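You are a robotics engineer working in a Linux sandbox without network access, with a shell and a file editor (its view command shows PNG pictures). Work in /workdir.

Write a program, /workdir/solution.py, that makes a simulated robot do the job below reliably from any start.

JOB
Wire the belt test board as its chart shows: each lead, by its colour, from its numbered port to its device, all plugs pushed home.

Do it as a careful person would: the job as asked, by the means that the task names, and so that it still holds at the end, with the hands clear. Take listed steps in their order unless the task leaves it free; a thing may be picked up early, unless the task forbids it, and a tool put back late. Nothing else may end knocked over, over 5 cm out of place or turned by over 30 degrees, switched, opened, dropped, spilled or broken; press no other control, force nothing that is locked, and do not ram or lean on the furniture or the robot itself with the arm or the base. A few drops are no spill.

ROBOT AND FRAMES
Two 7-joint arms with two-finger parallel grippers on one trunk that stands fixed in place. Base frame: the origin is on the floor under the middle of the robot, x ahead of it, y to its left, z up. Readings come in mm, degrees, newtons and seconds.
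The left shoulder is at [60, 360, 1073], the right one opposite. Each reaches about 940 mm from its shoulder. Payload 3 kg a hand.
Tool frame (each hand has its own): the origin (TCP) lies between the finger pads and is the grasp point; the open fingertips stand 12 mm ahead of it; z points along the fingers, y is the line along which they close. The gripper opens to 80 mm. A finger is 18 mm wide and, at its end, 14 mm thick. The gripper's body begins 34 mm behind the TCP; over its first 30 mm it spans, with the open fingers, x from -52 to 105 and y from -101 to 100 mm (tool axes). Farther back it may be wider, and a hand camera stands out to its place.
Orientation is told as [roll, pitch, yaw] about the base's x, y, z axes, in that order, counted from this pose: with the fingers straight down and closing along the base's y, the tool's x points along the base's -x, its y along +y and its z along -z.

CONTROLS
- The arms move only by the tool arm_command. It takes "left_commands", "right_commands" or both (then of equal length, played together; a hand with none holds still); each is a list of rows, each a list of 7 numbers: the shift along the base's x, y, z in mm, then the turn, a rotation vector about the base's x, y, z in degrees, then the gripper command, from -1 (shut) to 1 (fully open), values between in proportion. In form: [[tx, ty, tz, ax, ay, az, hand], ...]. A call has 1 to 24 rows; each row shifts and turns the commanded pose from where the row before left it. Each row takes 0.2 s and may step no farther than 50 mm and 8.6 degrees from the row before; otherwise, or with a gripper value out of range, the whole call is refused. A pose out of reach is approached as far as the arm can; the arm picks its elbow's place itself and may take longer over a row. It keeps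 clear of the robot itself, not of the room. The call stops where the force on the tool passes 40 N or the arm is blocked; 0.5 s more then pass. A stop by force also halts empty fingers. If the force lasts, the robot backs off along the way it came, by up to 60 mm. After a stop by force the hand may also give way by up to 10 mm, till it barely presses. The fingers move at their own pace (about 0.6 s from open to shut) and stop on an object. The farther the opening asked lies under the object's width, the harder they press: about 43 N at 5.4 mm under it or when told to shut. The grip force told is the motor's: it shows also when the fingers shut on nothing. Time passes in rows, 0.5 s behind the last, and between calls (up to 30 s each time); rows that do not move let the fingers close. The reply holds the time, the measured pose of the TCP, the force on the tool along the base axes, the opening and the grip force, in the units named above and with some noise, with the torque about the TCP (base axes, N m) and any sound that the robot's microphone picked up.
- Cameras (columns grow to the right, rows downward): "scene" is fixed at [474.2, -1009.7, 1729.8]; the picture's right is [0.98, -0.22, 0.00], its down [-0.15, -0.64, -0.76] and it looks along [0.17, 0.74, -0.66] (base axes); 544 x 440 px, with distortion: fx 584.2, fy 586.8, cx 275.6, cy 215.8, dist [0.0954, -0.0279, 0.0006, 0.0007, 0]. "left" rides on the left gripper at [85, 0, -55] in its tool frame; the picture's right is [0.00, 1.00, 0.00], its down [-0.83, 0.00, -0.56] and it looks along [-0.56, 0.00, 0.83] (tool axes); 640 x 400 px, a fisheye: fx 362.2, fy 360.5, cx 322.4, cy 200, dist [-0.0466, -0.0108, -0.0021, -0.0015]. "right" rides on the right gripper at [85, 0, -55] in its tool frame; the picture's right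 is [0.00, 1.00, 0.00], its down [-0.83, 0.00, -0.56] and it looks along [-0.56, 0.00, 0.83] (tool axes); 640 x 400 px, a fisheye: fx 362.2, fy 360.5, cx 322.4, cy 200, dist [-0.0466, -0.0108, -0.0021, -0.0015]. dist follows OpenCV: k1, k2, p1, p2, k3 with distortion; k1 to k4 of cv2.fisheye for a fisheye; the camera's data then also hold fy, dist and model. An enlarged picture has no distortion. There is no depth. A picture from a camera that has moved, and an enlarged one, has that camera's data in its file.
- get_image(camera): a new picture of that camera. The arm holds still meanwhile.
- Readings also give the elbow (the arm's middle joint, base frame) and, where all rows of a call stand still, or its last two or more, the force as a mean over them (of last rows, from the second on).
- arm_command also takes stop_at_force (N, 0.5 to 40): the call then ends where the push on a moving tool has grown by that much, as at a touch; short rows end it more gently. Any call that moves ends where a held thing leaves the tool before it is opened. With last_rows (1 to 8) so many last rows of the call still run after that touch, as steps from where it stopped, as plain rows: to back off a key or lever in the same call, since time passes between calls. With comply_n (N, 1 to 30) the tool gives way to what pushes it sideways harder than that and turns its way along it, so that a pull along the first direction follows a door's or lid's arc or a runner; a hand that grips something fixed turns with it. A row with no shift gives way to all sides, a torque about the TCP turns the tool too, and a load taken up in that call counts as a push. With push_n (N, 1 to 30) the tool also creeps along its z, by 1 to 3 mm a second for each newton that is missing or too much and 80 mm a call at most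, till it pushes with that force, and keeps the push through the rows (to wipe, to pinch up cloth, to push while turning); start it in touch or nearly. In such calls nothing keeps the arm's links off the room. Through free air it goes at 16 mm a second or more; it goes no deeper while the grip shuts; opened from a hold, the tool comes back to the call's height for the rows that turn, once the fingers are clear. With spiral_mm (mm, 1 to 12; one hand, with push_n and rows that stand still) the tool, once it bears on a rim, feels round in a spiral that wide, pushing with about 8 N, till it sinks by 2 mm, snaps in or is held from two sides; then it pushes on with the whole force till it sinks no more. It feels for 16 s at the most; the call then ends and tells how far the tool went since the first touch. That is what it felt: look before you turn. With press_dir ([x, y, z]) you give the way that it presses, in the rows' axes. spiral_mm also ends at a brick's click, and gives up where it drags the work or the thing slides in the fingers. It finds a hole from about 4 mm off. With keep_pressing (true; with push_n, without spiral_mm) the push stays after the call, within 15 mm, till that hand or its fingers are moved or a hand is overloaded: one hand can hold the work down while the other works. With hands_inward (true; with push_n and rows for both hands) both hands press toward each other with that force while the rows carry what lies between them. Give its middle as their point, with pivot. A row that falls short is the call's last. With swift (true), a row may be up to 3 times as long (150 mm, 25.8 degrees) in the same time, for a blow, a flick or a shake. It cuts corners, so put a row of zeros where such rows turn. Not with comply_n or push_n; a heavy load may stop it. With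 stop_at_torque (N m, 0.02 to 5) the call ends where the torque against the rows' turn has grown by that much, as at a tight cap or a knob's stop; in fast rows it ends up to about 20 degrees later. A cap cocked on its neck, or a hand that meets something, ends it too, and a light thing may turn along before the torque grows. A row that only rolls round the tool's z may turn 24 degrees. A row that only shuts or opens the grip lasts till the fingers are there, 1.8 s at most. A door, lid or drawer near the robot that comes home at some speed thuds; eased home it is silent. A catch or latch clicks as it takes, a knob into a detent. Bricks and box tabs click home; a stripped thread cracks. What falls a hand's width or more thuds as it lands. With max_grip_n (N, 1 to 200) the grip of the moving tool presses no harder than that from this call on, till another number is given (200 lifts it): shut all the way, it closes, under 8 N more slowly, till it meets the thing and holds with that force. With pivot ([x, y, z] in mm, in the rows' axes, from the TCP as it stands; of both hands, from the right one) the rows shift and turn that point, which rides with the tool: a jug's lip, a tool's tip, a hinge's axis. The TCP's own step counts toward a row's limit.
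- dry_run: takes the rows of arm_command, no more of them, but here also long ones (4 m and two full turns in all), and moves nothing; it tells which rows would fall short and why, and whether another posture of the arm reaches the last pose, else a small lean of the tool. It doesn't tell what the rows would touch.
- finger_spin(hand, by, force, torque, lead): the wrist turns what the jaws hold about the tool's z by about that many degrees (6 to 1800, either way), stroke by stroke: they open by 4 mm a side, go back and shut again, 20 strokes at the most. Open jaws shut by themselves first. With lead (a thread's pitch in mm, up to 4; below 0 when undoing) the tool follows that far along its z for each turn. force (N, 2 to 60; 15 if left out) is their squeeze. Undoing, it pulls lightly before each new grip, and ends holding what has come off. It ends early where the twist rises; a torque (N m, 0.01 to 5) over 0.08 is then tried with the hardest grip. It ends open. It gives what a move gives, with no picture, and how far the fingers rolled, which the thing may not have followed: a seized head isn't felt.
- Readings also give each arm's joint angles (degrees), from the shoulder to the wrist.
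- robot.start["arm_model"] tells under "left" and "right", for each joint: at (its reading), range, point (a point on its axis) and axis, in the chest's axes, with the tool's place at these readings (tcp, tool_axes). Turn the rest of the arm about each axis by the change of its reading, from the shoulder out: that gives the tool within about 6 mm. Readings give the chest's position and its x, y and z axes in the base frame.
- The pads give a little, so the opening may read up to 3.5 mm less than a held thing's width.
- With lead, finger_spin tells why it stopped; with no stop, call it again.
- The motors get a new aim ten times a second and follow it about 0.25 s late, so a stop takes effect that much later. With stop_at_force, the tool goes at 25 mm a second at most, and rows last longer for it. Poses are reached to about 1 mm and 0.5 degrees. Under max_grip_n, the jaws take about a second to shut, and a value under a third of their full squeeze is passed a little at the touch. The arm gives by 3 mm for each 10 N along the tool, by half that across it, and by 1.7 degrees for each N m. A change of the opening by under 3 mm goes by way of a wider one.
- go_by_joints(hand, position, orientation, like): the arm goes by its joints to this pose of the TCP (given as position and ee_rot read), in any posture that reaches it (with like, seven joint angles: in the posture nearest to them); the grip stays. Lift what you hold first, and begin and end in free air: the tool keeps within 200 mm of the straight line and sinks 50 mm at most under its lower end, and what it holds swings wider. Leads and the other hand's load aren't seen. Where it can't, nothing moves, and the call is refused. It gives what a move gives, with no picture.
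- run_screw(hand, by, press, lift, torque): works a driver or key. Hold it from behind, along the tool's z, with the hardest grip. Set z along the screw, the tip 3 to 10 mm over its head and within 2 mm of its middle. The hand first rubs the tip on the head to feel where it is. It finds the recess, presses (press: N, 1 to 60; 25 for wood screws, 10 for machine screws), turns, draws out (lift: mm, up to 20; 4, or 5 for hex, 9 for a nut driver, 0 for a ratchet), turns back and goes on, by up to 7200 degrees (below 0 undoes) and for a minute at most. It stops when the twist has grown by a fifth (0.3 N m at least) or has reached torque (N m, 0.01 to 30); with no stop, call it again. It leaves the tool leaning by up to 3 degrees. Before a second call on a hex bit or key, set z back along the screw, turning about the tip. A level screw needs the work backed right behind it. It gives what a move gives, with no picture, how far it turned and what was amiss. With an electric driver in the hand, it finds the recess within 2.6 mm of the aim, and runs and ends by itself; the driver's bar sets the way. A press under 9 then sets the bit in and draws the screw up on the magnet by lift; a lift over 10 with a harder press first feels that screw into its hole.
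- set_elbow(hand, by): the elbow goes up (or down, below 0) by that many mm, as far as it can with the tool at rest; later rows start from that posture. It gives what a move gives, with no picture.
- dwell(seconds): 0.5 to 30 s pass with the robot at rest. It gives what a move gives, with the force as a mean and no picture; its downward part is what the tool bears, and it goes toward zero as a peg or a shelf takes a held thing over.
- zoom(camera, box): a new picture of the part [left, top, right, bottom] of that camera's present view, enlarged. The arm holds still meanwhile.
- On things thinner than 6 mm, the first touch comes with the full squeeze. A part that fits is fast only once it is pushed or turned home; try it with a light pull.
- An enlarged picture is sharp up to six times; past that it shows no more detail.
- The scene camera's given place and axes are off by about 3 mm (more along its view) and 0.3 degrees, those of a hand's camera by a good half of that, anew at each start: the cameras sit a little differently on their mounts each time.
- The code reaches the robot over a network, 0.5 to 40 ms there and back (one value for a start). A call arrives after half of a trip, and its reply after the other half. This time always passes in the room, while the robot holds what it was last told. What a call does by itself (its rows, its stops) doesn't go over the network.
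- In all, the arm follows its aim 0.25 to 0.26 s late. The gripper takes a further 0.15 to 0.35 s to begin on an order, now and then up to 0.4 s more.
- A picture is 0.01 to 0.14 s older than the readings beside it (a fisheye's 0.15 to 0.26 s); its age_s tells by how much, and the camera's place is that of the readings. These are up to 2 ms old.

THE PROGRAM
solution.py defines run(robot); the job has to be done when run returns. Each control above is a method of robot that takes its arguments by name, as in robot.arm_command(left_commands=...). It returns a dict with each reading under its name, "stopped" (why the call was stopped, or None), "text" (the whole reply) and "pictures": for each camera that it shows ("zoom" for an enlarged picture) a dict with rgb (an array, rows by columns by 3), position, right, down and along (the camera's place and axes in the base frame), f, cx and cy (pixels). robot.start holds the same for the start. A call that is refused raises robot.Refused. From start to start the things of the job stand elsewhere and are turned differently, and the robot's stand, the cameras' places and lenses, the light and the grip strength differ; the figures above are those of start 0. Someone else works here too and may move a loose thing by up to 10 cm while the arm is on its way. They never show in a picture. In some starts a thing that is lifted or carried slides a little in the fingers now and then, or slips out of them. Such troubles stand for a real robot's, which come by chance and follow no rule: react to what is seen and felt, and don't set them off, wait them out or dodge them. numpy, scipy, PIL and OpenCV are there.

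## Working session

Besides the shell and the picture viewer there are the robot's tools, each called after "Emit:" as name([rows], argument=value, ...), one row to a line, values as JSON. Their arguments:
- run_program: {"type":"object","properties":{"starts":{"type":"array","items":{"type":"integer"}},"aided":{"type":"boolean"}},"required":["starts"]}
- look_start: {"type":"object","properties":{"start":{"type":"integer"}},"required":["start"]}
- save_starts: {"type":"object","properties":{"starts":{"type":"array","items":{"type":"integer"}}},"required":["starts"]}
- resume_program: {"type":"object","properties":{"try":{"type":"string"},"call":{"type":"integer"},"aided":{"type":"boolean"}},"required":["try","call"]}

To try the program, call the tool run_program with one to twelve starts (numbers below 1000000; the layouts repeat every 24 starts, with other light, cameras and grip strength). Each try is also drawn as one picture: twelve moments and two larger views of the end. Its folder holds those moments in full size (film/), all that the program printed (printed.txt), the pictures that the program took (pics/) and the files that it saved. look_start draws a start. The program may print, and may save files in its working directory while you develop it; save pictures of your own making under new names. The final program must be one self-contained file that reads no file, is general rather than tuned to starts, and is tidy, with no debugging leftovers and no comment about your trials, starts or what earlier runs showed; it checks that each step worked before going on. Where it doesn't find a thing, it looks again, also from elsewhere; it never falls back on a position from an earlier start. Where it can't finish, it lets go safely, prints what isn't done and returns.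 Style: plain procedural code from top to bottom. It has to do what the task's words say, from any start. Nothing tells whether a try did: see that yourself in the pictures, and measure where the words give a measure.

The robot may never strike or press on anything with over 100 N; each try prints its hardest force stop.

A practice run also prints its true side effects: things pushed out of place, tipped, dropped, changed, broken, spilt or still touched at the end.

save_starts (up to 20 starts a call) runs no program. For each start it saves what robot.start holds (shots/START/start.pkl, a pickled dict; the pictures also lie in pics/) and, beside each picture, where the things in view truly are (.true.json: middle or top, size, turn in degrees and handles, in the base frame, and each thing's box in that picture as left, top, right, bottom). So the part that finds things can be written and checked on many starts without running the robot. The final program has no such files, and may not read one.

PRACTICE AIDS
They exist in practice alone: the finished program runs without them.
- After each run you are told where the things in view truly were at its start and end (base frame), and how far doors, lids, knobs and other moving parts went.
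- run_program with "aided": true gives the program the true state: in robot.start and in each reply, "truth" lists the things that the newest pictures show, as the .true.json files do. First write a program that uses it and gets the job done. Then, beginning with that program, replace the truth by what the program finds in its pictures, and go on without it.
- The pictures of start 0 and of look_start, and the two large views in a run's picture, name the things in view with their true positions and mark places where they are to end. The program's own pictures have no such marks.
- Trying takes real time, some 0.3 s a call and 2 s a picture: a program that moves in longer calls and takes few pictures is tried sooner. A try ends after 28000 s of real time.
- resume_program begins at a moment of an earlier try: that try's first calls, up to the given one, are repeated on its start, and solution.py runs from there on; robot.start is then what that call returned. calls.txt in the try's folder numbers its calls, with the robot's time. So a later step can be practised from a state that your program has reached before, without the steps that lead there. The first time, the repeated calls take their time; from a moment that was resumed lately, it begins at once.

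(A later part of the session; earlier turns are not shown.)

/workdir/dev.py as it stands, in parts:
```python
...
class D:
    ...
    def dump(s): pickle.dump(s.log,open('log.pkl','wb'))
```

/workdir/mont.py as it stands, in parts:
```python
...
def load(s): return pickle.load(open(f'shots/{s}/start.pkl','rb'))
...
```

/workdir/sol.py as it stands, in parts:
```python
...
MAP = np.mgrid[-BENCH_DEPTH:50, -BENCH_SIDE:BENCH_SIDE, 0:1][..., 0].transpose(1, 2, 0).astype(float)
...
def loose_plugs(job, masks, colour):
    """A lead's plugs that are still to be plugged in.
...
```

```bash
cd /workdir && cat src/f_handle.py src/g_run.py
```

```text
# ---------------------------------------------------------------- handling

def travel(job, hand, place, yaw, lean=LEAN, rest=0):
    """Takes the empty hand to a pose over the bench, rising first where it is low. Returns whether it got there."""
    now, angles = pose(job, hand)
    waypoints = [(at_height(now, LOOK_Z), *angles)] if now[2] < LOOK_Z - 5 else []
    return move(job, hand, waypoints + [(place, yaw, lean)], rest=rest)


def grip_width(job, hand, width):
    """Sets the opening that the next rows ask for."""
    job.grip[hand] = float(np.clip(width / 40.0 - 1.0, -1.0, 1.0))


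def set_gap(job, hand, width):
    grip_width(job, hand, width)
    play(job, hand, [np.zeros(6)])


def holds_plug(job, hand):
    return 11.5 < gap(job, hand) < 16


def look_closer(job, masks, plugs, grasp):
    """Plans the grasp anew from right above it. None if things are no longer as they were seen."""
    hand, plug = grasp.hand, grasp.plug
    if SIDE[hand] * grasp.yaw < -30 and pose(job, hand)[0][2] > 200:
        take_posture(job, hand, 0.7 * grasp.yaw)
    grip_width(job, hand, grasp.width)
    if not travel(job, hand, at_height(grasp.place, LOOK_Z), grasp.yaw, rest=2):
        return None
    offset = (MAP - grasp.place) @ turn_z(grasp.yaw)
    paint(job, masks, hand, look(job, hand), (np.abs(offset[..., 0] - 10) < 80) & (np.abs(offset[..., 1]) < 110))
    plugs[:] = [p for p in plugs if p.colour != plug.colour] + loose_plugs(job, masks, plug.colour)
    same = [p for p in plugs if p.colour == plug.colour and np.linalg.norm(p.place - plug.place) < 40]
    if not same:
        return None
    plug = min(same, key=lambda p: np.linalg.norm(p.place - plug.place))
    ways = grasps(job, masks, plugs, plug, grasp.errand)
    ways.cost += NO_WAY * (np.linalg.norm(ways.place - grasp.place, axis=1) > 45)
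    closer = best_grasp(job, masks, plugs, plug, ways, grasp.errand, hand)
    return closer if closer.cost < grasp.cost + 6 else None


def lower(job, hand, height, creep=2.0):
    """Lowers the hand to a height, creeping the last of the way. Returns whether it touched something before that."""
    drop = pose(job, hand)[0][2] - height - creep
    count = int(max(1, np.ceil(drop / 3.0)))
    steps = [[0, 0, -drop / count, 0, 0, 0]] * count + [[0, 0, -0.4, 0, 0, 0]] * round(creep / 0.4)
    return not play(job, hand, steps, stop_at_force=4.0)


def lower_to_bench(job, hand):
    """Lowers the fingertips till they all but touch the bench, whose height is felt for where it isn't known.

    Returns how far above the bench they have stayed."""
    if job.touch_z is None:
        touched = lower(job, hand, GRASP_Z - 3, creep=6.0)
        if touched and pose(job, hand)[0][2] < GRASP_Z + 2:
            job.touch_z = pose(job, hand)[0][2]
    else:
        touched = lower(job, hand, job.touch_z + 0.6)
    short = pose(job, hand)[0][2] - (job.touch_z or GRASP_Z)
    DEBUG("lowered", round(short, 1), touched, job.touch_z and round(job.touch_z, 1))
    if touched:
        play(job, hand, [[0, 0, 0.4 + 0.25 * max(force(job, hand)[2], 0), 0, 0, 0]])
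    return short


def take(job, grasp):
    """Goes down on the grasp and shuts the fingers. Returns whether they hold what was meant."""
    hand = grasp.hand
    over = grasp.place + [0, 0, 20]
    grip_width(job, hand, grasp.width)
    if not (move(job, hand, [(at_height(over, LOOK_Z), grasp.yaw, LEAN)])
            and move(job, hand, [(over, grasp.yaw, LEAN)], step=25.0)
            and trim(job, hand, over, grasp.yaw, LEAN, within=0.8)):
        return False
    if lower_to_bench(job, hand) > (7.0 if grasp.on_body else 3.5):
        return False
    set_gap(job, hand, 0)
    DEBUG("shut", gap(job, hand), job.reading[hand + "_grip_force"], pose(job, hand)[0].round(1))
    return holds_plug(job, hand) if grasp.on_body else 0.8 < gap(job, hand) < 6


def take_seated(job, hand, socket, short=0.0):
    """Takes hold of a plug that stands in its socket, so far short of home. Returns whether the hand holds it."""
    place = np.array([SEATED_X - GRIP_BACK + 3 - short, socket, SOCKET_Z + GRASP_Z - PLUG_RADIUS])
    park(job, OTHER[hand])
    grip_width(job, hand, 2 * PLUG_RADIUS + 11)
    if not (travel(job, hand, at_height(place, LOOK_Z), 0.0, rest=3)
            and move(job, hand, [(place + [0, 0, 22], 0.0, LEAN)], step=20.0)
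            and trim(job, hand, place + [0, 0, 22], 0.0, LEAN)
            and move(job, hand, [(place, 0.0, LEAN)], step=3.0, stop_at_force=4.0)):
        return False
    set_gap(job, hand, 0)
    return holds_plug(job, hand)


def haul(job, hand, waypoints, step=25.0, **options):
    """Takes what the hand holds through waypoints. Returns whether it came along freely."""
    held = gap(job, hand)
    arrived = move(job, hand, waypoints, step=step, **options)
    DEBUG("carry", arrived, job.reading["stopped"], gap(job, hand), force(job, hand).round(1))
    return arrived and gap(job, hand) > max(0.5 * held, 0.8) and np.linalg.norm(force(job, hand)) < 8


def carry(job, hand, place, yaw, roll=0.0):
    """Lifts the held plug and takes it along the board to a pose. It turns late, so that the lead trails."""
    now, (now_yaw, _, now_roll) = pose(job, hand)
    span = place[1] - now[1]
    late = yaw + np.sign(span) * np.clip(np.sign(span) * (now_yaw - yaw), 0, 70)
    first = np.array([np.clip(now[0], -180, -140), now[1] + np.clip(span / 3, -60, 60), place[2]])
    last = np.array([min(place[0], -110 - 2 * abs(roll)), place[1] - np.clip(span / 3, -50, 50), place[2]])
    return (haul(job, hand, [(at_height(now, max(now[2], 60)), now_yaw, LEAN, now_roll),
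                             (first, (3 * now_yaw + late) / 4, LEAN)])
            and haul(job, hand, [(last, late, LEAN), (place, yaw, LEAN, roll)]))


def hoist_outside(job, hand, top, outside):
    """Lifts a lead in the open before the bench and brings it in over the edge, to a top place."""
    DEBUG("outside", outside.round(), pose(job, hand)[0].round())
    if not haul(job, hand, [(outside, 0.0, LEAN)], step=16.0, stop_at_force=SNAG_FORCE):
        return False
    take_posture(job, hand, 0.0)
    inside = np.array([REST_X, outside[1], TOW_Z + 40])
    return (haul(job, hand, [(at_height(outside, TOW_Z + 45), 0.0, TOW_LEAN)], step=16.0, stop_at_force=SNAG_FORCE)
            and haul(job, hand, [(inside, 0.0, TOW_LEAN), (top, 0.0, TOW_LEAN)], step=12.0, rest=6))


def hoist(job, hand, top, risks):
    """Lifts a lead by the held plug to a top place, where its far plug just touches the bench.

    A lead that hangs over an edge, or catches as it rises, goes round by the outside."""
    now, (yaw, _, _) = pose(job, hand)
    ways = [at_height(now - back * heading(yaw), HALF_LEAD) for back in (90, 45, 0)]
    ways = [np.array([np.clip(way[0], -170, -110), *way[1:]]) for way in ways]
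    way = next((way for way in ways if within_reach(job, hand, way, 0.6 * yaw, 2 * LEAN)), ways[-1])
    rise = [(at_height(now, max(now[2], 60)), yaw, LEAN)] + [(way, 0.6 * yaw, 2 * LEAN)] * (not risks.overhanging)
    guard = {"stop_at_force": SNAG_FORCE} if risks.may_snag else {}
    lifted = (haul(job, hand, rise, step=20.0) and not risks.overhanging
              and haul(job, hand, [(top, 0.0, TOW_LEAN)], step=16.0, rest=4, **guard))
    lifted = lifted or holds_plug(job, hand) and hoist_outside(job, hand, top, risks.outside)
    if lifted and is_twisted(job, hand):
        job.reading = job.robot.set_elbow(hand=hand, by=200)
    return lifted


def tow(job, hand, colour, plan, socket):
    """Hoists a lead and lays it down so that the held plug ends before a socket."""
    job.laid.append((colour, plan.spot))
    DEBUG("tow", round(plan.spot[1]), round(plan.cost, 1), plan.risks.overhanging)
    x, span = plan.top[0] + 15, plan.top[1] - socket
    fall = [(np.array([x, socket + 0.89 * span, TOW_Z - 40]), 0.0, TOW_LEAN),
            (np.array([x, socket + 0.23 * span, TOW_Z - 12 - 0.6 * abs(span)]), 0.0, (TOW_LEAN + LEAN) / 2),
            ready_pose(job, hand, socket)]
    return hoist(job, hand, plan.top, plan.risks) and haul(job, hand, fall, step=20.0)


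def lay_straight(job, hand, risks, spot, yaw):
    """Hoists a lead, feeling for snags, and lays it down taut along the bench till the held plug is over a spot."""
    top, risks.may_snag = taut_top(spot, yaw), True
    fall = [(at_height(top + share * (spot - top), z), turned * yaw, TOW_LEAN + turned * (LEAN - TOW_LEAN))
            for share, z, turned in ((0.42, 0.91 * TOW_Z, 0.45), (0.77, 0.64 * TOW_Z, 0.85), (1.0, CARRY_Z, 1.0))]
    return hoist(job, hand, top, risks) and haul(job, hand, fall, step=16.0)


def release(job, hand):
    """Opens the fingers and rises."""
    if job.grip[hand] < -0.95:
        set_gap(job, hand, max(gap(job, hand) + 12, 26))
    place, angles = pose(job, hand)
    if place[2] < LOOK_Z:
        off = place + tool_axes(angles[0], 0.0, angles[2]) @ [0, 0, -15.0]
        up = at_height(off, LOOK_Z)
        move(job, hand, [(off, *angles), (up, *angles), (up - [3.0 * abs(angles[2]), 0, 0], *angles[:2])], step=25.0)


def let_go(job, hand):
    """Puts down what the hand holds, well inside the bench, and releases it."""
    place, (yaw, _, _) = pose(job, hand)
    if job.grip[hand] < -0.95 and gap(job, hand) > 0.8 and place[2] > 30:
        spot = np.array([np.clip(place[0], -215, -135 if place[2] > 45 else -40), place[1], place[2]])
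        move(job, hand, [(spot, yaw, LEAN), (at_height(spot, min(place[2], 38)), yaw, LEAN)], step=20.0)
        lower(job, hand, GRASP_Z + 3)
    release(job, hand)


def pull_aside(job, masks, plugs, grasp):
    """Drags the lead by the held cable into a lane at the side of the bench, first away from its front edge.

    The hand stays low, since a lifted lead twists and rolls its plugs aside."""
    lane, place, yaw = pull_target(job, masks, plugs, grasp)
    job.lanes[grasp.plug.colour].append(lane)
    up = at_height(grasp.place, DRAG_Z)
    inward = np.clip(min(PULL_LANES) - up[0], 0, None) * np.array([1.0, grasp.errand.side, 0])
    haul(job, grasp.hand, [(up, grasp.yaw, LEAN), (up + inward, grasp.yaw, LEAN), (place, yaw, LEAN)], step=15.0)
    let_go(job, grasp.hand)


def swing_aside(job, grasp):
    """Swings the half of a lead whose cable the hand holds aside, flat over the bench."""
    target, lift = grasp.target, [0, 0, grasp.target.lift]
    DEBUG("shift", target.spot.round(), target.place.round(), round(target.cost, 1))
    job.shifts[grasp.plug.colour].append(grasp.back)
    job.laid.append((grasp.plug.colour, target.spot))
    haul(job, grasp.hand, [(grasp.place + lift, grasp.yaw, LEAN), (target.place + lift, target.yaw, LEAN)], step=10.0)
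    let_go(job, grasp.hand)


def relay(job, masks, plugs, hand, colour, socket):
    """Lays the held plug where it can be taken to its socket. Returns whether there was such a place."""
    target = gap(job, hand) > 0.8 and relay_spot(job, masks, plugs, hand, colour, socket)
    DEBUG("spot", target and (target[0].round(), target[1]))
    if target:
        spot, yaw = target
        job.laid.append((colour, spot))
        if (carry(job, hand, at_height(spot, CARRY_Z), yaw) if job.plugged[colour]
                else lay_straight(job, hand, edge_risks(job, masks, plugs, colour, socket), spot, yaw)):
            haul(job, hand, [(spot + [0, 0, 20], yaw, LEAN)], step=18.0)
    let_go(job, hand)
    return bool(target)


def push(job, hand, spiral):
    """Pushes toward the board, feeling round for the hole. Returns whether a plug was heard to snap in."""
    ahead = turn_z(job.board_yaw)[:, 0].tolist()
    play(job, hand, [np.zeros(6)] * 3, push_n=PUSH_FORCE, press_dir=ahead, spiral_mm=spiral)
    return "snap" in job.reading["text"] or "click" in job.reading["text"]


def push_home(job, hand, mouth, lean, roll):
    """Pushes the held plug in; with the hand at mouth, its tip is at the hole. Returns whether it is home."""
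    before = mouth - [5.0, 0, 0]
    way = [(place, 0.0, lean, roll) for place in (at_height(before - [4.0, 0, 0], CARRY_Z - 8), before)]
    if not (move(job, hand, way, step=12.0) and trim(job, hand, *way[-1])):
        return False
    snapped = push(job, hand, 4.0)
    DEBUG("push", (pose(job, hand)[0] - mouth).round(1), force(job, hand).round(1), job.reading["stopped"], snapped)
    return snapped and (pose(job, hand)[0] - mouth)[0] > PIN_LENGTH - 3


def plug_in(job, hand, colour, socket):
    """Pushes the plug that the hand holds before a socket home and lets go. Returns whether it is home."""
    leans = np.array([lean for lean in LEAN + np.arange(-13.0, 15) if serves(job, hand, socket, lean)])
    ready = ready_pose(job, hand, socket)
    roll = ready[-1]
    for _ in range(3):
        held = move(job, hand, [ready], step=20.0, rest=SETTLE) and held_plug(job, hand, colour)
        if not held:
            break
        place, angles = pose(job, hand)
        middle, axis = held
        level = angles[1] + np.degrees(np.arcsin(axis @ tool_axes(0.0, 0.0, roll)[:, 2]))
        lean = leans[np.abs(leans - level).argmin()]
        reach = tool_axes(0.0, lean, roll) @ tool_axes(*angles).T @ (middle + PLUG_TIP * axis - place)
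        if abs(lean - level) > 8 or reach[0] < PIN_LENGTH + 11:
            break
        if push_home(job, hand, np.array([0.0, socket, SOCKET_Z]) - reach, lean, roll):
            job.plugged[colour].append(socket)
            release(job, hand)
            return True
        place, angles = pose(job, hand)
        drawn = np.array([-reach[0] - 8, place[1], place[2]])
        move(job, hand, [(drawn, *angles), (at_height(drawn, CARRY_Z - 8), *angles)], step=5.0)
    return False


def push_again(job, socket, short):
    """Takes a plug that stands short of home in its socket and pushes it in."""
    hand = server(job, socket)
    if take_seated(job, hand, socket, short):
        push(job, hand, 1.0)
        DEBUG("again", pose(job, hand)[0].round(1), force(job, hand).round(1), job.reading["stopped"])
    release(job, hand)


def lay_anew(job, masks, plugs, colour):
    """Draws a begun lead's plug out again, tows the lead so that its other plug lies better, and plugs it back in."""
    socket = job.plugged[colour][0]
    hand = server(job, socket)
    plan = tow_plan(job, masks, plugs, colour, job.bends[colour], hand, socket)
    job.misses = [miss for miss in job.misses if miss.plug.colour != colour]
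    if not take_seated(job, hand, socket):
        release(job, hand)
        return
    job.plugged[colour].clear()
    drawn = pose(job, hand)[0] - [PIN_LENGTH + 25, 0, 0]
    if not (haul(job, hand, [(drawn, 0.0, LEAN)], step=4.0) and tow(job, hand, colour, plan, socket)
            and plug_in(job, hand, colour, socket)):
        relay(job, masks, plugs, hand, colour, socket)


# ---------------------------------------------------------------- the job

def deliver(job, masks, plugs, grasp):
    """Takes the held plug to its socket and plugs it in, or else lays it down for a better grasp."""
    hand, plug, socket = grasp.hand, grasp.plug, grasp.errand.socket
    if grasp.direct and needs_tow(job, plugs, plug, socket):
        job.bends[plug.colour] = plug.side
        arrived = tow(job, hand, plug.colour, tow_plan(job, masks, plugs, plug.colour, plug.side, hand, socket), socket)
    else:
        place, yaw, _, roll = ready_pose(job, hand, socket)
        arrived = grasp.direct and carry(job, hand, place, yaw, roll)
    if arrived and plug_in(job, hand, plug.colour, socket):
        return
    if not relay(job, masks, plugs, hand, plug.colour, socket):
        job.misses.append(grasp)


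def handle(job, masks, plugs, planned):
    """Makes a planned grasp and does its errand."""
    hand, errand = planned.hand, planned.errand
    park(job, OTHER[hand])
    grasp = look_closer(job, masks, plugs, planned)
    DEBUG("closer", plan=(job, masks, plugs, grasp))
    if grasp is None or not take(job, grasp):
        job.misses.append(grasp or planned)
        job.touch_z = None
        release(job, hand)
    elif errand.kind == "pull":
        pull_aside(job, masks, plugs, grasp)
    elif errand.kind == "shift":
        swing_aside(job, grasp)
    else:
        deliver(job, masks, plugs, grasp)


def all_home(job):
    """Looks closely at each plug and pushes in any that stands out. Returns whether all were home."""
    home = True
    for colour, socket in seated_plugs(job):
        short = short_of_home(job, colour, socket)
        if short is None:
            job.plugged[colour].remove(socket)
        elif short > HOME_WITHIN:
            push_again(job, socket, short)
        home &= short is not None and short <= HOME_WITHIN
    return home


def wire(job):
    """Handles one plug after another till all are home."""
    hand, looks = "right", 0
    for _ in range(MOST_TURNS):
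        if not any(open_sockets(job, colour) for colour in COLOURS):
            if all_home(job):
                return
            continue
        masks = survey(job, hand, SURVEY_SHIFTS[looks])
        plugs = [plug for colour in COLOURS for plug in loose_plugs(job, masks, colour)]
        colour, grasp = next_step(job, masks, plugs)
        DEBUG("plan", plan=(job, masks, plugs, grasp))
        if grasp:
            hand, looks = grasp.hand, 0
            handle(job, masks, plugs, grasp)
        elif colour and looks:
            looks = 0
            DEBUG("anew", colour)
            lay_anew(job, masks, plugs, colour)
        elif looks + 1 < len(SURVEY_SHIFTS):
            looks += 1
        else:
            raise GiveUp("no loose plug could be found and reached")
    raise GiveUp("not all plugs could be brought home")


def run(robot):
    job = new_job(robot)
    try:
        park(job, "right")
        locate_board(job)
        study_board(job)
        wire(job)
        print("All leads are wired as the chart shows, and all plugs were seen to be home.")
    except (GiveUp, robot.Refused) as trouble:
        print("Stopped:", trouble)
        for colour in COLOURS:
            if len(job.plugged[colour]) < 2:
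                print(f"Not done: {2 - len(job.plugged[colour])} of the {colour} lead's plugs.")
    for hand in HANDS:
        let_go(job, hand)
        park(job, hand)
    DEBUG("end", job.reading["t"])
```

```bash
cd /workdir && sed -n 1,110p src/a_base.py; cat t_over.py; cat L.sh mk.sh fin.sh; ls runs | tail -20
```

```text
"""Wires the belt test board as its chart shows.

The program finds the board, calibrates the hand cameras on its sockets and reads the chart.
From then on it works in the board frame: origin on the bench under the middle port, x into the
board, y to the left, z up. Lengths are in mm, angles in degrees.
"""
from itertools import product
from types import SimpleNamespace as Record

import cv2
import numpy as np
from scipy import ndimage, optimize
from scipy.spatial.transform import Rotation

HANDS = ("left", "right")
SIDE = {"left": 1, "right": -1}
OTHER = {"left": "right", "right": "left"}
SHOULDER = np.array([60.0, 360.0, 1073.0])
ARM_LENGTH = 706.0
WRIST_RANGE = (-195.0, 112.0)
POSTURE = (0.0, 7.0, 5.0, 121.0, 0.0, 54.0)
SETTLE = 5

# The leads' colours, as hue and saturation.
SHADES = {"orange": (21, 0.76), "yellow": (51, 0.77), "green": (135, 0.58), "blue": (221, 0.69),
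          "purple": (266, 0.50)}
COLOURS = tuple(SHADES)

# The board.
PORTS = 5
PORT_PITCH = 42.0
SOCKET_Z = 52.0
HOLE_RADIUS = 4.4
LABEL_Z = (12.5, 32.5)
FACE_STEP = 0.5
BOX_HEIGHT = 90.0
PLATE_RIM = 75.0
BENCH_DEPTH = 254
BENCH_SIDE = 600
HAND_ROOM = {1: 585.0, -1: 840.0}

# A plug, by distance from its middle toward its tip.
PLUG_RADIUS = 7.5
PLUG_TIP = 25.5
PIN_LENGTH = 11.0
PLUG_OUTLINE = ((3.7, 7.5), (-21.5, 7.5), (-25.5, 4.9), (-25.6, 4.1), (-35.5, 3.0))
CABLE_RADIUS = 2.2
HALF_LEAD = 235.0
SEATED_X = PIN_LENGTH - PLUG_TIP

# Handling.
GRIP_BACK = 8.0
LEAN = 10.0
GRASP_Z = 14.0
LOOK_Z = 115.0
CARRY_Z = 88.0
DRAG_Z = 32.0
TOW_X = -95.0
TOW_Z = 495.0
TOW_LEAN = 40.0
REST_X = -155.0
TAUT_X = -30.0
TAUT_SPAN = 520.0
PUSH_FORCE = 20.0
SNAG_FORCE = 4.0
HOME_WITHIN = 1.2
PULL_LANES = {-55.0: 100.0, -145.0: 30.0}
SURVEY_SHIFTS = (0.0, 70.0, -70.0, 130.0, -130.0)
RELAY_COST = 5.0
FAIR_GRASP = 6.0
WORST_GRASP = 9.0
NO_WAY = 1000.0
MOST_TURNS = 70


from dbg import DEBUG


class GiveUp(Exception):
    """The job can't go on."""


# ---------------------------------------------------------------- geometry

def unit(v):
    return v / np.linalg.norm(v, axis=-1, keepdims=True)


def wrap(angle):
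    return (angle + 180.0) % 360.0 - 180.0


def heading(yaw):
    """The level unit vector at that angle."""
    a = np.radians(yaw)
    return np.stack([np.cos(a), np.sin(a), np.zeros_like(a)], -1)


def direction(vectors):
    """The angle in which vectors point, seen from above."""
    return np.degrees(np.arctan2(vectors[..., 1], vectors[..., 0]))


def at_height(place, z):
    return np.array([place[0], place[1], z], float)


def turn_z(yaw):
    return Rotation.from_euler("z", yaw, degrees=True).as_matrix()

import sys,glob,re,collections,os
for pre in sys.argv[1:]:
    C=collections.defaultdict(lambda:[0,0,0]); rows=[]
    for run in sorted(glob.glob('runs/'+pre+'*')):
        if not os.path.exists(run+'/log.txt'): continue
        ev=[]; col=None; sock=None; mode=None; n=collections.Counter(); side=0
        L=open(run+'/log.txt').read().split('\n'); last={}
        for i,l in enumerate(L):
            m=re.match(r'closer \d+ .* (\w+)>(-?\d+) .* s(-?1) ',l)
            if m: col,sock,mode=m[1],int(m[2]),('carry',0); side=int(m[3])
            if l.startswith('anew'):
                col=l.split()[1]; nxt=next((x for x in L[i:] if x.startswith('tow')),'')
                if col in last and last[col][0] is not None:
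                    C[last[col][0]][1 if nxt.endswith('True') else 2]+=1
                sock=last[col][1] if col in last else 0; side=last[col][2] if col in last else 0; n[col]=0; mode=('anew',0)
            if l.startswith('tow'):
                sp=int(l.split()[1])-sock
                mode=(('re' if mode[0]=='anew' else '')+'tow'+('' if sp*side>0 else '-against'),'<320' if abs(sp)<320 else '320-350' if abs(sp)<=350 else '>350')
            if l.startswith('push') and l.endswith('True'):
                n[col]+=1
                if n[col]==1: C[mode][0]+=1; last[col]=(mode,sock,side)
                else: last[col]=(None,sock,side)
    print(pre); [print('  ',k,'n, over edge, other',v) for k,v in sorted(C.items(),key=str)]
#!/bin/bash
# L.sh run start [a b]
python3 /workdir/lg.py /workdir/runs/$1_start$2 $3 $4 | sed -E 's/;fit \[[^]]*\]//g; s/;push \[[^]]*\] \[[^]]*\] S/;P/g; s/;low [0-9.-]+ //g; s/; the commanded pose is now th[a-z ]*//g; s/ ;~[a-z-]+ c[0-9.]+//; s/ ;gap 1[34]\.[0-9]//; s/ +[01]\.[0-9]+ ;P True/ P/; s/ n[0-9]+ / /; s/ direct//; s/ b8 at/ at/; s/;spot \(\(\[([-0-9]+)\., ([-0-9]+)\., 14\.\]\), \(([-0-9]+)\.0\)\)/>\1,\2,\3/' | cut -c1-${W:-260}
#!/bin/bash
# mk.sh [resume.pkl [step]]
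cd /workdir; ./build.sh; (echo "import sys; sys.path.insert(0,'/workdir')"; cat sol.py; cat <<EOF


import dbg, pickle, traceback
_run = run
RESUME = "$1"
MOST_TURNS = ${TURNS:-28}
def run(robot):
    try:
        return run2(robot)
    except Exception as e:
        DEBUG("CRASH", traceback.format_exc())
        print("CRASH", repr(e)[:100])
def run2(robot):
    robot = dbg.Spy(robot)
    if not RESUME:
        return _run(robot)
    job = new_job(robot)
    state = pickle.load(open('/workdir/' + RESUME, 'rb'))[0]
    state.pop('reading', None)
    vars(job).update(state)
    ${2:-pass}
    try:
        wire(job)
    except GiveUp as e:
        print(e)
    for hand in HANDS:
        let_go(job, hand); park(job, hand)
    DEBUG("end", job.reading["t"])
EOF
) > solution.py
#!/bin/bash
# builds the final solution.py, without the development lines
cd /workdir; ./build.sh; python3 - <<'PY'
import re
s=open('sol.py').read()
s=s.replace('from dbg import DEBUG\n\n\n','')
s=''.join(l for l in s.splitlines(True) if not l.lstrip().startswith('DEBUG('))
s=s.rstrip()+'\n'
assert 'DEBUG' not in s and 'dbg' not in s
compile(s,'solution.py','exec')
open('solution.py','w').write(s)
PY
039_start129
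039_start131
039_start133
039_start137
039_start138
039_start140
039_start141
039_start142
040_start122
040_start125
040_start126
040_start127
040_start128
040_start130
040_start132
040_start134
040_start135
040_start136
040_start139
040_start143
```

```bash
cd /workdir && ls runs | sed 's/_.*//' | sort | uniq -c | tr '\n' ' '; echo; ls runs/039_start129 runs/040_start130 | head -40; cat > t_over2.py <<'EOF'
import sys,glob,re,collections,os
rows=[]
for run in sorted(glob.glob('runs/0*')):
    if not os.path.exists(run+'/log.txt'): continue
    r=int(os.path.basename(run)[:3])
    if r<int(sys.argv[1]): continue
    L=open(run+'/log.txt').read().split('\n'); last={}; n=collections.Counter(); col=sock=mode=None; side=0; sp=0
    for i,l in enumerate(L):
        m=re.match(r'closer \d+ .* (\w+)>(-?\d+) .* s(-?1) ',l)
        if m: col,sock,mode=m[1],int(m[2]),'carry'; side=int(m[3]); sp=0
        if l.startswith('anew'):
            col=l.split()[1]; nxt=next((x for x in L[i:] if x.startswith('tow')),'')
            if last.get(col): last[col]['res']='over' if nxt.endswith('True') else 'other'; sock=last[col]['sock']; side=last[col]['side']
            n[col]=0; mode='anew'
        if l.startswith('tow') and sock is not None:
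            sp=int(l.split()[1])-sock; mode='retow' if mode=='anew' else 'tow'
        if l.startswith('push') and l.endswith('True') and col:
            n[col]+=1
            if n[col]==1:
                last[col]=dict(run=os.path.basename(run),col=col,sock=sock,side=side,sp=sp,mode=mode,res='ok'); rows.append(last[col])
import pickle; pickle.dump(rows,open('/tmp/rows.pkl','wb'))
C=collections.defaultdict(collections.Counter)
for r in rows:
    if r['mode'] in('tow','retow'):
        C[(r['col'],r['sock'],'L' if r['sp']>0 else 'R', 'with' if r['sp']*r['side']>0 else 'against')][r['res']]+=1
for k,v in sorted(C.items()): print(k,dict(v))
C=collections.defaultdict(collections.Counter)
for r in rows:
    if r['mode'] in('tow','retow'):
        C[(round(abs(r['sp'])/10)*10)][r['res']]+=1
for k,v in sorted(C.items()): print(k,dict(v))
EOF
python3 t_over2.py 20
```

```text
      1 003       1 004       1 005       1 006       1 007       1 008       1 009       1 010       6 011       1 012       4 013       2 014       4 015       2 016      12 017      10 018      10 019       1 020       8 021       1 022       1 023      10 024      12 025      12 026       1 027      12 028       1 029       1 030      12 031       4 032       3 033      12 034      12 035       1 036      12 037       1 038      12 039      12 040 
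runs/039_start129:
calls.txt
closer01.pkl
closer01.png
closer02.pkl
closer02.png
closer03.pkl
closer03.png
closer04.pkl
closer04.png
closer05.pkl
closer05.png
closer06.pkl
closer06.png
closer07.pkl
closer07.png
closer08.pkl
closer08.png
closer09.pkl
closer09.png
closer10.pkl
closer10.png
closer11.pkl
closer11.png
closer12.pkl
closer12.png
closer13.pkl
closer13.png
closer14.pkl
closer14.png
closer15.pkl
closer15.png
closer16.pkl
closer16.png
closer17.pkl
closer17.png
closer18.pkl
closer18.png
closer19.pkl
closer19.pngTraceback (most recent call last):
  File "/workdir/t_over2.py", line 16, in <module>
    sp=int(l.split()[1])-sock; mode='retow' if mode=='anew' else 'tow'
       ~~~^^^^^^^^^^^^^^
ValueError: invalid literal for int() with base 10: '84.93385061838686'
```

```bash
cd /workdir && sed -i 's/sp=int(l.split()\[1\])-sock/sp=float(l.split()[1])-sock/' t_over2.py && python3 t_over2.py 28
```

```text
('blue', -42, 'L', 'against') {'ok': 1}
('blue', -42, 'L', 'with') {'ok': 2}
('blue', -42, 'R', 'against') {'ok': 12, 'other': 2, 'over': 2}
('blue', -42, 'R', 'with') {'ok': 28, 'over': 1}
('green', 42, 'L', 'against') {'ok': 4, 'other': 3, 'over': 1}
('green', 42, 'L', 'with') {'ok': 6}
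('green', 42, 'R', 'against') {'ok': 5}
('green', 42, 'R', 'with') {'ok': 37, 'over': 1, 'other': 4}
('green', 335, 'R', 'with') {'ok': 2}
('orange', -345, 'L', 'with') {'ok': 4, 'other': 1, 'over': 1}
('orange', 0, 'L', 'with') {'over': 12, 'ok': 28, 'other': 4}
('orange', 0, 'R', 'against') {'ok': 8, 'over': 1}
('purple', -255, 'L', 'with') {'ok': 39, 'over': 12, 'other': 3}
('purple', -84, 'L', 'with') {'other': 2, 'ok': 1}
('purple', -84, 'R', 'against') {'ok': 1}
('purple', -84, 'R', 'with') {'ok': 3}
('yellow', -175, 'L', 'with') {'ok': 1}
('yellow', -175, 'R', 'against') {'other': 3, 'ok': 1}
('yellow', 84, 'L', 'with') {'over': 4, 'ok': 35}
230 {'other': 1}
260 {'other': 1, 'ok': 1}
270 {'other': 1, 'ok': 9, 'over': 1}
280 {'ok': 1}
290 {'ok': 5, 'other': 1}
300 {'ok': 7, 'other': 3, 'over': 1}
310 {'over': 1, 'other': 1}
320 {'ok': 3}
330 {'ok': 45, 'over': 6, 'other': 4}
340 {'ok': 92, 'over': 20, 'other': 5}
350 {'ok': 3, 'other': 1}
360 {'ok': 2}
370 {'ok': 8, 'over': 2}
380 {'over': 3, 'ok': 19, 'other': 3}
390 {'ok': 5, 'over': 1}
400 {'ok': 12, 'other': 1}
410 {'ok': 5}
430 {'ok': 1}
```

```bash
cd /workdir && head -c 5000 runs/039_start129/log.txt; cat dbg.py | head -80
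```

```text
chart scores [0.97 0.99 0.96 0.97 0.94] [0.71 0.83 0.7  0.76 0.63]
chart scores [0.92 0.91 0.93 0.95 0.89] [0.61 0.42 0.39 0.45 0.4 ]
leads {'o': 44.8, 'y': 28.3, 'g': 86.3, 'b': 58.6, 'p': 5.2}
plan 1 t=61 real 127 n38 R blue>pull - c0.2 yaw -18 s-1 w14 b235 at -120,-450
closer 1 t=68 real 135 n41 R blue>pull - c0.3 yaw -22 s-1 w14 b235 at -122,-450
lowered 0.0 True 14.0
shut 2.8 40.9 [-122.4 -450.1   15. ]
ELBOW n51 arm_command [51.8, 358.4, 1399.5] [334.5, -511.2, 1171.9] [479.2, 381.8, 999.5] [-0.3, 0.1, 0.2]
carry True None 2.8 [-0.8  0.5  0. ]
ELBOW n52 arm_command [51.8, 358.4, 1399.5] [334.5, -511.2, 1171.9] [479.2, 381.6, 999.6] [-0.2, 0.1, 0.2]
ELBOW n53 arm_command [51.8, 358.4, 1399.5] [336.9, -511.2, 1158.4] [479.2, 381.6, 999.6] [-0.2, 0.1, 0.2]
ELBOW n54 arm_command [51.8, 358.4, 1399.5] [336.9, -511.2, 1158.4] [479.2, 381.6, 999.6] [-0.2, 0.1, 0.2]
ELBOW n55 arm_command [51.8, 358.4, 1399.5] [316.6, -500.6, 1217.2] [479.2, 381.7, 999.5] [-0.2, 0.1, 0.2]
leads {'o': 40.8, 'y': 28.3, 'g': 86.3, 'b': 58.5, 'p': 1.2}
plan 2 t=101 real 182 n61 R green>pull - c1.2 yaw 0 s1 w14 b235 at -247,-447
closer 2 t=108 real 189 n64 R green>pull - c1.4 yaw 5 s1 w14 b235 at -247,-450
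lowered 0.8 False 14.0
shut 3.2 40.7 [-247.3 -450.2   14.8]
ELBOW n73 arm_command [53.4, 358.3, 1399.7] [290.3, -510.8, 1249.9] [482.6, 380.7, 1000.8] [0.2, -0.2, -0.1]
carry True None 3.2 [ 0.2 -0.1  0.5]
ELBOW n74 arm_command [53.4, 358.3, 1399.7] [288.8, -513.4, 1249.7] [482.5, 380.7, 1000.8] [0.2, -0.2, -0.1]
leads {'o': 36.8, 'y': 28.3, 'g': 88.7, 'b': 59.2, 'p': -2.8}
plan 3 t=133 real 233 n81 R purple>-84 direct c3.0 yaw -81 s-1 w47 b8 at -113,-22
closer 3 t=141 real 241 n84 R purple>-84 direct c3.0 yaw -81 s-1 w47 b8 at -115,-26
lowered 0.9 False 14.0
shut 13.9 41.2 [-115.9  -26.8   14.8]
tow -424 0.0 False
carry True None 13.8 [-0.2 -0.9 -0.5]
carry True None 13.9 [-0.1  0.4 -0.5]
carry True None 13.8 [-0.5  0.   0.5]
fit [-2.28  0.87 -1.19 -1.6  -0.29] 0.99
push [12.2  0.4 -0.1] [-1.3 -0.6  1. ] stopped in row 3 (right hand): it sank and bears again, or is held from two sides; the commanded pose is now the measured one True
unwind right [ 37.   9. -31. 121.   6.  55.   3.] [  3.   7.   4. 121.  -0.  55.   7.] None
leads {'o': 6.8, 'y': -1.7, 'g': 58.8, 'b': 29.2, 'p': -60.0}
plan 4 t=192 real 320 n112 R purple>-255 direct c0.1 yaw -112 s1 w23 b8 at -166,-432
closer 4 t=200 real 328 n115 R purple>-255 direct c0.0 yaw -111 s1 w23 b8 at -167,-434
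lowered 1.4 False 14.0
shut 13.6 41.4 [-167.5 -433.8   14.9]
carry True None 13.6 [ 0.4  0.1 -1.3]
carry True None 13.6 [-0.1 -0.6 -1. ]
fit [ 0.71  0.82 -0.44 -2.01 -0.33] 0.99
push [10.9  0.2 -0.1] [-1.8 -0.4 -0.1] stopped in row 3 (right hand): it sank and bears again, or is held from two sides; the commanded pose is now the measured one True
leads {'o': 6.8, 'y': -1.7, 'g': 58.7, 'b': 29.2}
plan 5 t=234 real 375 n137 L yellow>84 direct c0.4 yaw -67 s1 w28 b8 at -110,180
unwind left [  0.   6.   7. 122.  -0.  54.   8.] [ -1.   6.   9. 122.  -3.  54. -37.] None
closer 5 t=241 real 383 n141 L yellow>84 direct c0.0 yaw -82 s1 w23 b8 at -111,179
lowered 0.9 False 14.0
shut 14.0 40.9 [-110.1  178.5   14.6]
tow 414 1.0 False
carry True None 14.0 [ 0.1  0.5 -0.7]
carry True None 14.0 [ 1.  -0.1 -0.5]
carry True None 14.0 [-1.1 -0.1 -0.3]
fit [-0.95  1.22 -0.22 -3.   -0.18] 0.98
push [10.4  0.4  0.1] [ 0.2 -0.2 -0.6] stopped in row 3 (left hand): it sank and bears again, or is held from two sides; the commanded pose is now the measured one True
leads {'o': -2.6, 'y': -60.0, 'g': 28.8, 'b': -0.8}
plan 6 t=290 real 453 n166 L yellow>-175 relay c2.6 yaw 70 s-1 w29 b8 at -122,403
closer 6 t=297 real 459 n169 L yellow>-175 relay c0.5 yaw 70 s-1 w23 b8 at -119,405
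lowered 0.3 False 14.0
shut 14.1 41.4 [-118.5  406.    14.9]
spot (array([-160.,  176.,   14.]), np.float64(90.0))
carry True None 14.0 [ 0.   1.2 -0.6]
carry True None 14.0 [-0.1  0.5 -0.1]
carry True None 14.0 [ 0.3  0.1 -1.5]
leads {'o': 0.5, 'y': -60.0, 'g': 28.8, 'b': 29.3}
plan 7 t=326 real 504 n190 R yellow>-175 direct c5.7 yaw 76 s-1 w23 b8 at -160,165
unwind right [  1.   7.   6. 122.  -0.  54.   8.] [ -1.   7.   9. 122.  -4.  53. -43.] None
closer 7 t=335 real 510 n194 R yellow>-175 direct c4.8 yaw 74 s-1 w23 b8 at -158,172
lowered 4.1 True 14.0
shut 14.0 41.0 [-159.6  171.9   18.4]
carry True None 14.0 [ 0.1  0.1 -0.4]
carry True None 14.0 [-0.3  0.1 -0.8]
fit [ 0.56  0.81 -3.92 -2.92  0.84] 0.99
push [11.7  0.7  0.1] [ 0.6 -0.8 -1.1] stopped in row 3 (right hand): it sank and bears again, or is held from two sides; the commanded pose is now the measured one True
leads {'o': -2.5, 'g': 28.7, 'b': 29.2}
plan 8 t=368 real 562 n217 L orange>0 direct c0.0 yaw -91 s1 w23 b8 at -170,65
unwind left [ 21.   7. -14. 122.   3.  54.   5.] [  5.   6.   3. 123.  -3.  53. -54.] None
closer 8 t=376 real 569 n221 L orange>0 direct c0.0 yaw -93 s1 w23 b8 at -172,61
lowered -0.1 False 14.0
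shut 14.0 41.0 [-172.6   61.2   14. ]
tow 340 0.0"""Development only: logging and plan pictures."""
import numpy as np, cv2, pickle, time, sys
N=[0]; T0=time.time(); TRUTH={}; K=[0]; SEAT=[]
COL={'orange':(0,120,255),'yellow':(0,255,255),'green':(0,220,0),'blue':(255,110,0),'purple':(255,0,190)}
class Spy:
    def __init__(s,r): s._r=r; s.start=r.start; s.Refused=r.Refused; s.n=0
    def __getattr__(s,name):
        f=getattr(s._r,name)
        def g(**kw):
            out=f(**kw); s.n+=1
            if out.get('stopped') and 'stop_at_force' not in kw and 'push_n' not in kw:
                h='left' if 'left_commands' in kw else 'right'
                DEBUG('STOP n%d'%s.n,out['stopped'][8:80],out[h+'_position'],out[h+'_ee_rot'])
            elif out.get('stopped') and ('push_n' not in kw and 'as was asked' not in out['stopped'] or '40 N' in out['stopped']):
                DEBUG('HARD n%d'%s.n,out['stopped'][8:80])
            if 'left_elbow' in out and 'right_elbow' in out and (out['left_elbow'][1]>425 or out['right_elbow'][1]<-500):
                DEBUG('ELBOW n%d'%s.n,name,out['left_elbow'],out['right_elbow'],out['left_position'],out['left_ee_rot'])
            if name in('get_image','zoom') and out.get('truth'):
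                t=out['truth']; t=t.get('things',t) if isinstance(t,dict) else t
                if isinstance(t,dict): t=[x for v in t.values() for x in (v.get('things',[]) if isinstance(v,dict) else v)]
                for x in t:
                    if 'plug' in x['name'] and x['centre'][2]>780 and x['centre'][0]>755: TRUTH[(x['name'].split()[0],round(x['centre'][1]/20))]=(N[0],x['centre'],x['tilt'])
            return out
        return g
def load(f):
    import sol as S
    from types import SimpleNamespace as R
    st,m=pickle.load(open(f,'rb')); job=S.new_job(R(start=None)); vars(job).update(st)
    if 'pulls' in st: job.lanes={c:[0.]*n for c,n in st['pulls'].items()}
    masks={c:np.pad(v.astype('f')/255,((0,S.MAP.shape[0]-v.shape[0]),(0,0))) for c,v in m.items()}
    return job,masks
def px(p): return (int(round((600-p[1]))),int(round((50-p[0]))))
def draw(job,masks,plugs,g,spot=None):
    import sol as S
    im=np.zeros((320,1200,3),np.float32)
    for c,m in masks.items(): im[305-m.shape[0]:305]+=m[::-1,::-1,None]*np.array(COL[c])*(.8 if len(job.plugged[c])<2 else .45)
    im=im.clip(0,255).astype(np.uint8)
    cv2.line(im,(0,50),(1200,50),(90,90,90)); cv2.line(im,(0,307),(1200,307),(60,60,60))
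    for s in job.sockets: cv2.circle(im,px((0,s.y)),4,(150,150,150))
    for c,ys in job.plugged.items():
        for y in ys: cv2.rectangle(im,px((0,y+7)),px((-36,y-7)),COL[c],2)
    for p in plugs:
        cv2.line(im,px(p.place),px(p.place+25*S.heading(p.yaw)),(255,255,255),2)
        cv2.putText(im,'%d%s'%(p.score*100,'L' if p.side>0 else 'R'),px(p.place+[8,-8,0]),0,.33,(200,200,200))
    t='none'
    if g is not None:
        for sd in (1,-1):
            q=S.spread(g.place,g.yaw,np.array([-9,9,9,-9.]),sd*(g.width/2+np.array([0,0,15.5,15.5])))
            cv2.polylines(im,[np.array([px(a) for a in q])],True,(0,0,255),1)
        q=S.spread(g.place,g.yaw,np.array([-13,13,13,-13.]),np.array([-105,-105,105,105.]))
        cv2.polylines(im,[np.array([px(a) for a in q])],True,(0,0,130),1)
        e=g.errand
        t='%s %s>%s %s c%.1f yaw %d s%d w%d b%d at %d,%d'%(g.hand[0].upper(),g.plug.colour,e.kind if e.kind!='wire' else round(e.socket),'direct' if g.direct else 'relay' if e.kind=='wire' else '-',g.cost,g.yaw,g.plug.side,g.width,g.back,g.place[0],g.place[1])
    if spot:
        cv2.arrowedLine(im,px(spot[0]-30*S.heading(spot[1])),px(spot[0]+25*S.heading(spot[1])),(255,255,0),1); t+=' spot %d,%d,%d'%(spot[0][0],spot[0][1],spot[1])
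    cv2.putText(im,'%d %s'%(N[0],t),(85,16),0,.6,(255,255,255))
    return im,t
def DEBUG(*a,plan=None,held=None,truth=None,short=None):
    a=list(a)
    if short:
        if short['stopped']: return
        a+=[short['t'],short['left_position'],short['right_position']]+[l for l in short['text'].split('\n') if not l.startswith(('left_','right_','chest','right joints','left joints','t:'))]
    if truth:
        job,c,y=truth; yy=job.origin[1]+y
        hit=[v for (cc,_),v in TRUTH.items() if cc==c and abs(v[1][1]-yy)<12]
        hit=max(hit,key=lambda v:v[0]) if hit else None
        if a[0]=='seated':
            if a[3]>.8 and (not hit or hit[1][0]==770 and hit[0]==N[0]): return
        a+=['true',hit]
    if plan:
        job,masks,plugs,g=plan
        if a[0]=='plan': N[0]+=1
        im,t=draw(job,masks,plugs,g); cv2.imwrite('%s%02d.png'%(a[0],N[0]),im)
        pickle.dump(({k:v for k,v in vars(job).items() if k not in('robot',)}|{'reading':{k:v for k,v in job.reading.items() if k!='pictures'}},{c:(m*255).astype(np.uint8) for c,m in masks.items()}),open('%s%02d.pkl'%(a[0],N[0]),'wb'))
        a+=[N[0],'t=%.0f'%job.reading['t'],'real %.0f'%(time.time()-T0),'n%d'%getattr(job.robot,'n',0),t]
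    if held:
        pic,pixels,depth=held; im=pic.rgb[...,::-1].copy(); K[0]+=1
        for p in pixels[np.abs(depth)<.25]: cv2.circle(im,(int(p[0]),int(p[1])),1,(255,255,255),-1)
        cv2.imwrite('fit%02d_%02d.png'%(N[0],K[0]),im[::-1,::-1][:,100:540])
    with open('log.txt','a') as f: print(*a,file=f)
```

```bash
cd /workdir && cat > t_over3.py <<'EOF'
import sys,glob,re,collections,os,pickle
import numpy as np, sol as S, dbg
from multiprocessing import Pool
def one(run):
    rows=[]
    L=open(run+'/log.txt').read().split('\n'); last={}; n=collections.Counter(); col=sock=mode=hand=None; side=0; sp=0; pend=None; at=None; yaw=None; out=False
    for i,l in enumerate(L):
        m=re.match(r'closer \d+ .* ([LR]) (\w+)>(-?\d+) .* yaw (-?\d+) s(-?1) .* at (-?\d+),(-?\d+)',l)
        if m: hand,col,sock,mode=m[1],m[2],int(m[3]),'carry'; side=int(m[5]); sp=0; yaw=int(m[4]); at=(int(m[6]),int(m[7])); out=False
        if l.startswith('outside'): out=True
        if l.startswith('anew'):
            col=l.split()[1]; nxt=next((x for x in L[i:] if x.startswith('tow')),''); out=False
            if last.get(col): last[col]['res']='over' if nxt.endswith('True') else 'other'; sock=last[col]['sock']; side=last[col]['side']
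            n[col]=0; mode='anew'; yaw=0; at=(0,sock); hand='?'
        if l.startswith('tow') and sock is not None:
            sp=float(l.split()[1])-sock; mode='retow' if mode=='anew' else 'tow'
        if l.startswith('push') and l.endswith('True') and col:
            n[col]+=1
            if n[col]==1:
                hand='L' if 'left hand' in l else 'R'
                pend=last[col]=dict(run=os.path.basename(run),hand=hand,col=col,sock=sock,side=side,sp=sp,mode=mode,res='ok',yaw=yaw,at=at,out=out); rows.append(pend)
        m=re.match(r'plan (\d+) ',l)
        if m and pend:
            pend['plan']=int(m[1])
            try:
                job,masks=dbg.load(run+'/plan%02d.pkl'%int(m[1]))
                ps=S.loose_plugs(job,masks,pend['col'])
                pend['y0']=job.origin[1]
                pend['free']=[(p.place[0],p.place[1],p.yaw,p.score) for p in ps]
                own=S.MAP[masks[pend['col']]>.5]; pend['minx']=own[:,0].min(); pend['pts']=own[::6,:2]
                pend['done']=[c for c in S.COLOURS if len(job.plugged[c])==2]
            except Exception as e: pend['err']=repr(e)
            pend=None
    return rows
runs=[r for r in sorted(glob.glob('runs/0*')) if os.path.exists(r+'/log.txt') and int(sys.argv[1])<=int(os.path.basename(r)[:3])<=int(sys.argv[2])]
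with Pool(4) as p: rows=sum(p.map(one,runs),[])
pickle.dump(rows,open(sys.argv[3],'wb')); print(len(rows), sum('err' in r for r in rows))
EOF
nproc; time python3 t_over3.py 28 39 /tmp/rows.pkl
```

```text
2
361 0
real	0m23.500s
user	0m41.251s
sys	0m4.195s
```

```bash
cd /workdir && cat > t_over4.py <<'EOF'
import pickle,numpy as np,cv2,sys,collections
rows=pickle.load(open(sys.argv[1],'rb'))
groups=collections.defaultdict(list)
for r in rows:
    if r['mode'] in('tow','retow') and 'pts' in r:
        groups[(r['hand'],'toL' if r['sp']>0 else 'toR','with' if r['sp']*r['side']>0 else 'against')].append(r)
ims=[]
for k,v in sorted(groups.items()):
    im=np.zeros((290,600,3),np.uint8)
    xs=[]
    for r in v:
        s=np.sign(r['sp']); col={'ok':(0,200,0),'over':(0,0,255),'other':(255,150,0)}[r['res']]
        for x,y in r['pts']:
            u=int(100+s*(y-r['sock'])); w=int(20-x)
            if 0<=u<600 and 0<=w<290: im[w,u]=col
        if r['free']:
            f=max(r['free'],key=lambda f:f[3]); xs.append(f[0] if r['res']!='over' else -270)
    cv2.line(im,(0,20),(600,20),(90,90,90)); cv2.line(im,(0,274),(600,274),(90,90,90))
    cv2.putText(im,str(k)+' n=%d'%len(v),(5,14),0,.5,(255,255,255)); ims.append(im)
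    print(k,len(v),collections.Counter(r['res'] for r in v),np.percentile(xs,[5,25,50,75,95]).round() if xs else '')
while len(ims)%2: ims.append(0*ims[0])
cv2.imwrite('v/tows.png',np.vstack([np.hstack(ims[i:i+2]) for i in range(0,len(ims),2)]))
EOF
python3 t_over4.py /tmp/rows.pkl
```

```text
('L', 'toL', 'against') 9 Counter({'ok': 5, 'other': 3, 'over': 1}) [-263. -230. -154.  -96.  -92.]
('L', 'toL', 'with') 95 Counter({'ok': 73, 'over': 16, 'other': 6}) [-192. -161. -147. -126.  -76.]
('L', 'toR', 'with') 2 Counter({'ok': 2}) [-177. -174. -172. -169. -167.]
('R', 'toL', 'with') 60 Counter({'ok': 43, 'over': 13, 'other': 4}) [-225. -166. -150. -136.  -88.]
('R', 'toR', 'against') 35 Counter({'ok': 27, 'other': 5, 'over': 3}) [-198. -169. -159. -121.  -53.]
('R', 'toR', 'with') 74 Counter({'ok': 68, 'other': 4, 'over': 2}) [-176. -165. -156. -140. -122.]
```

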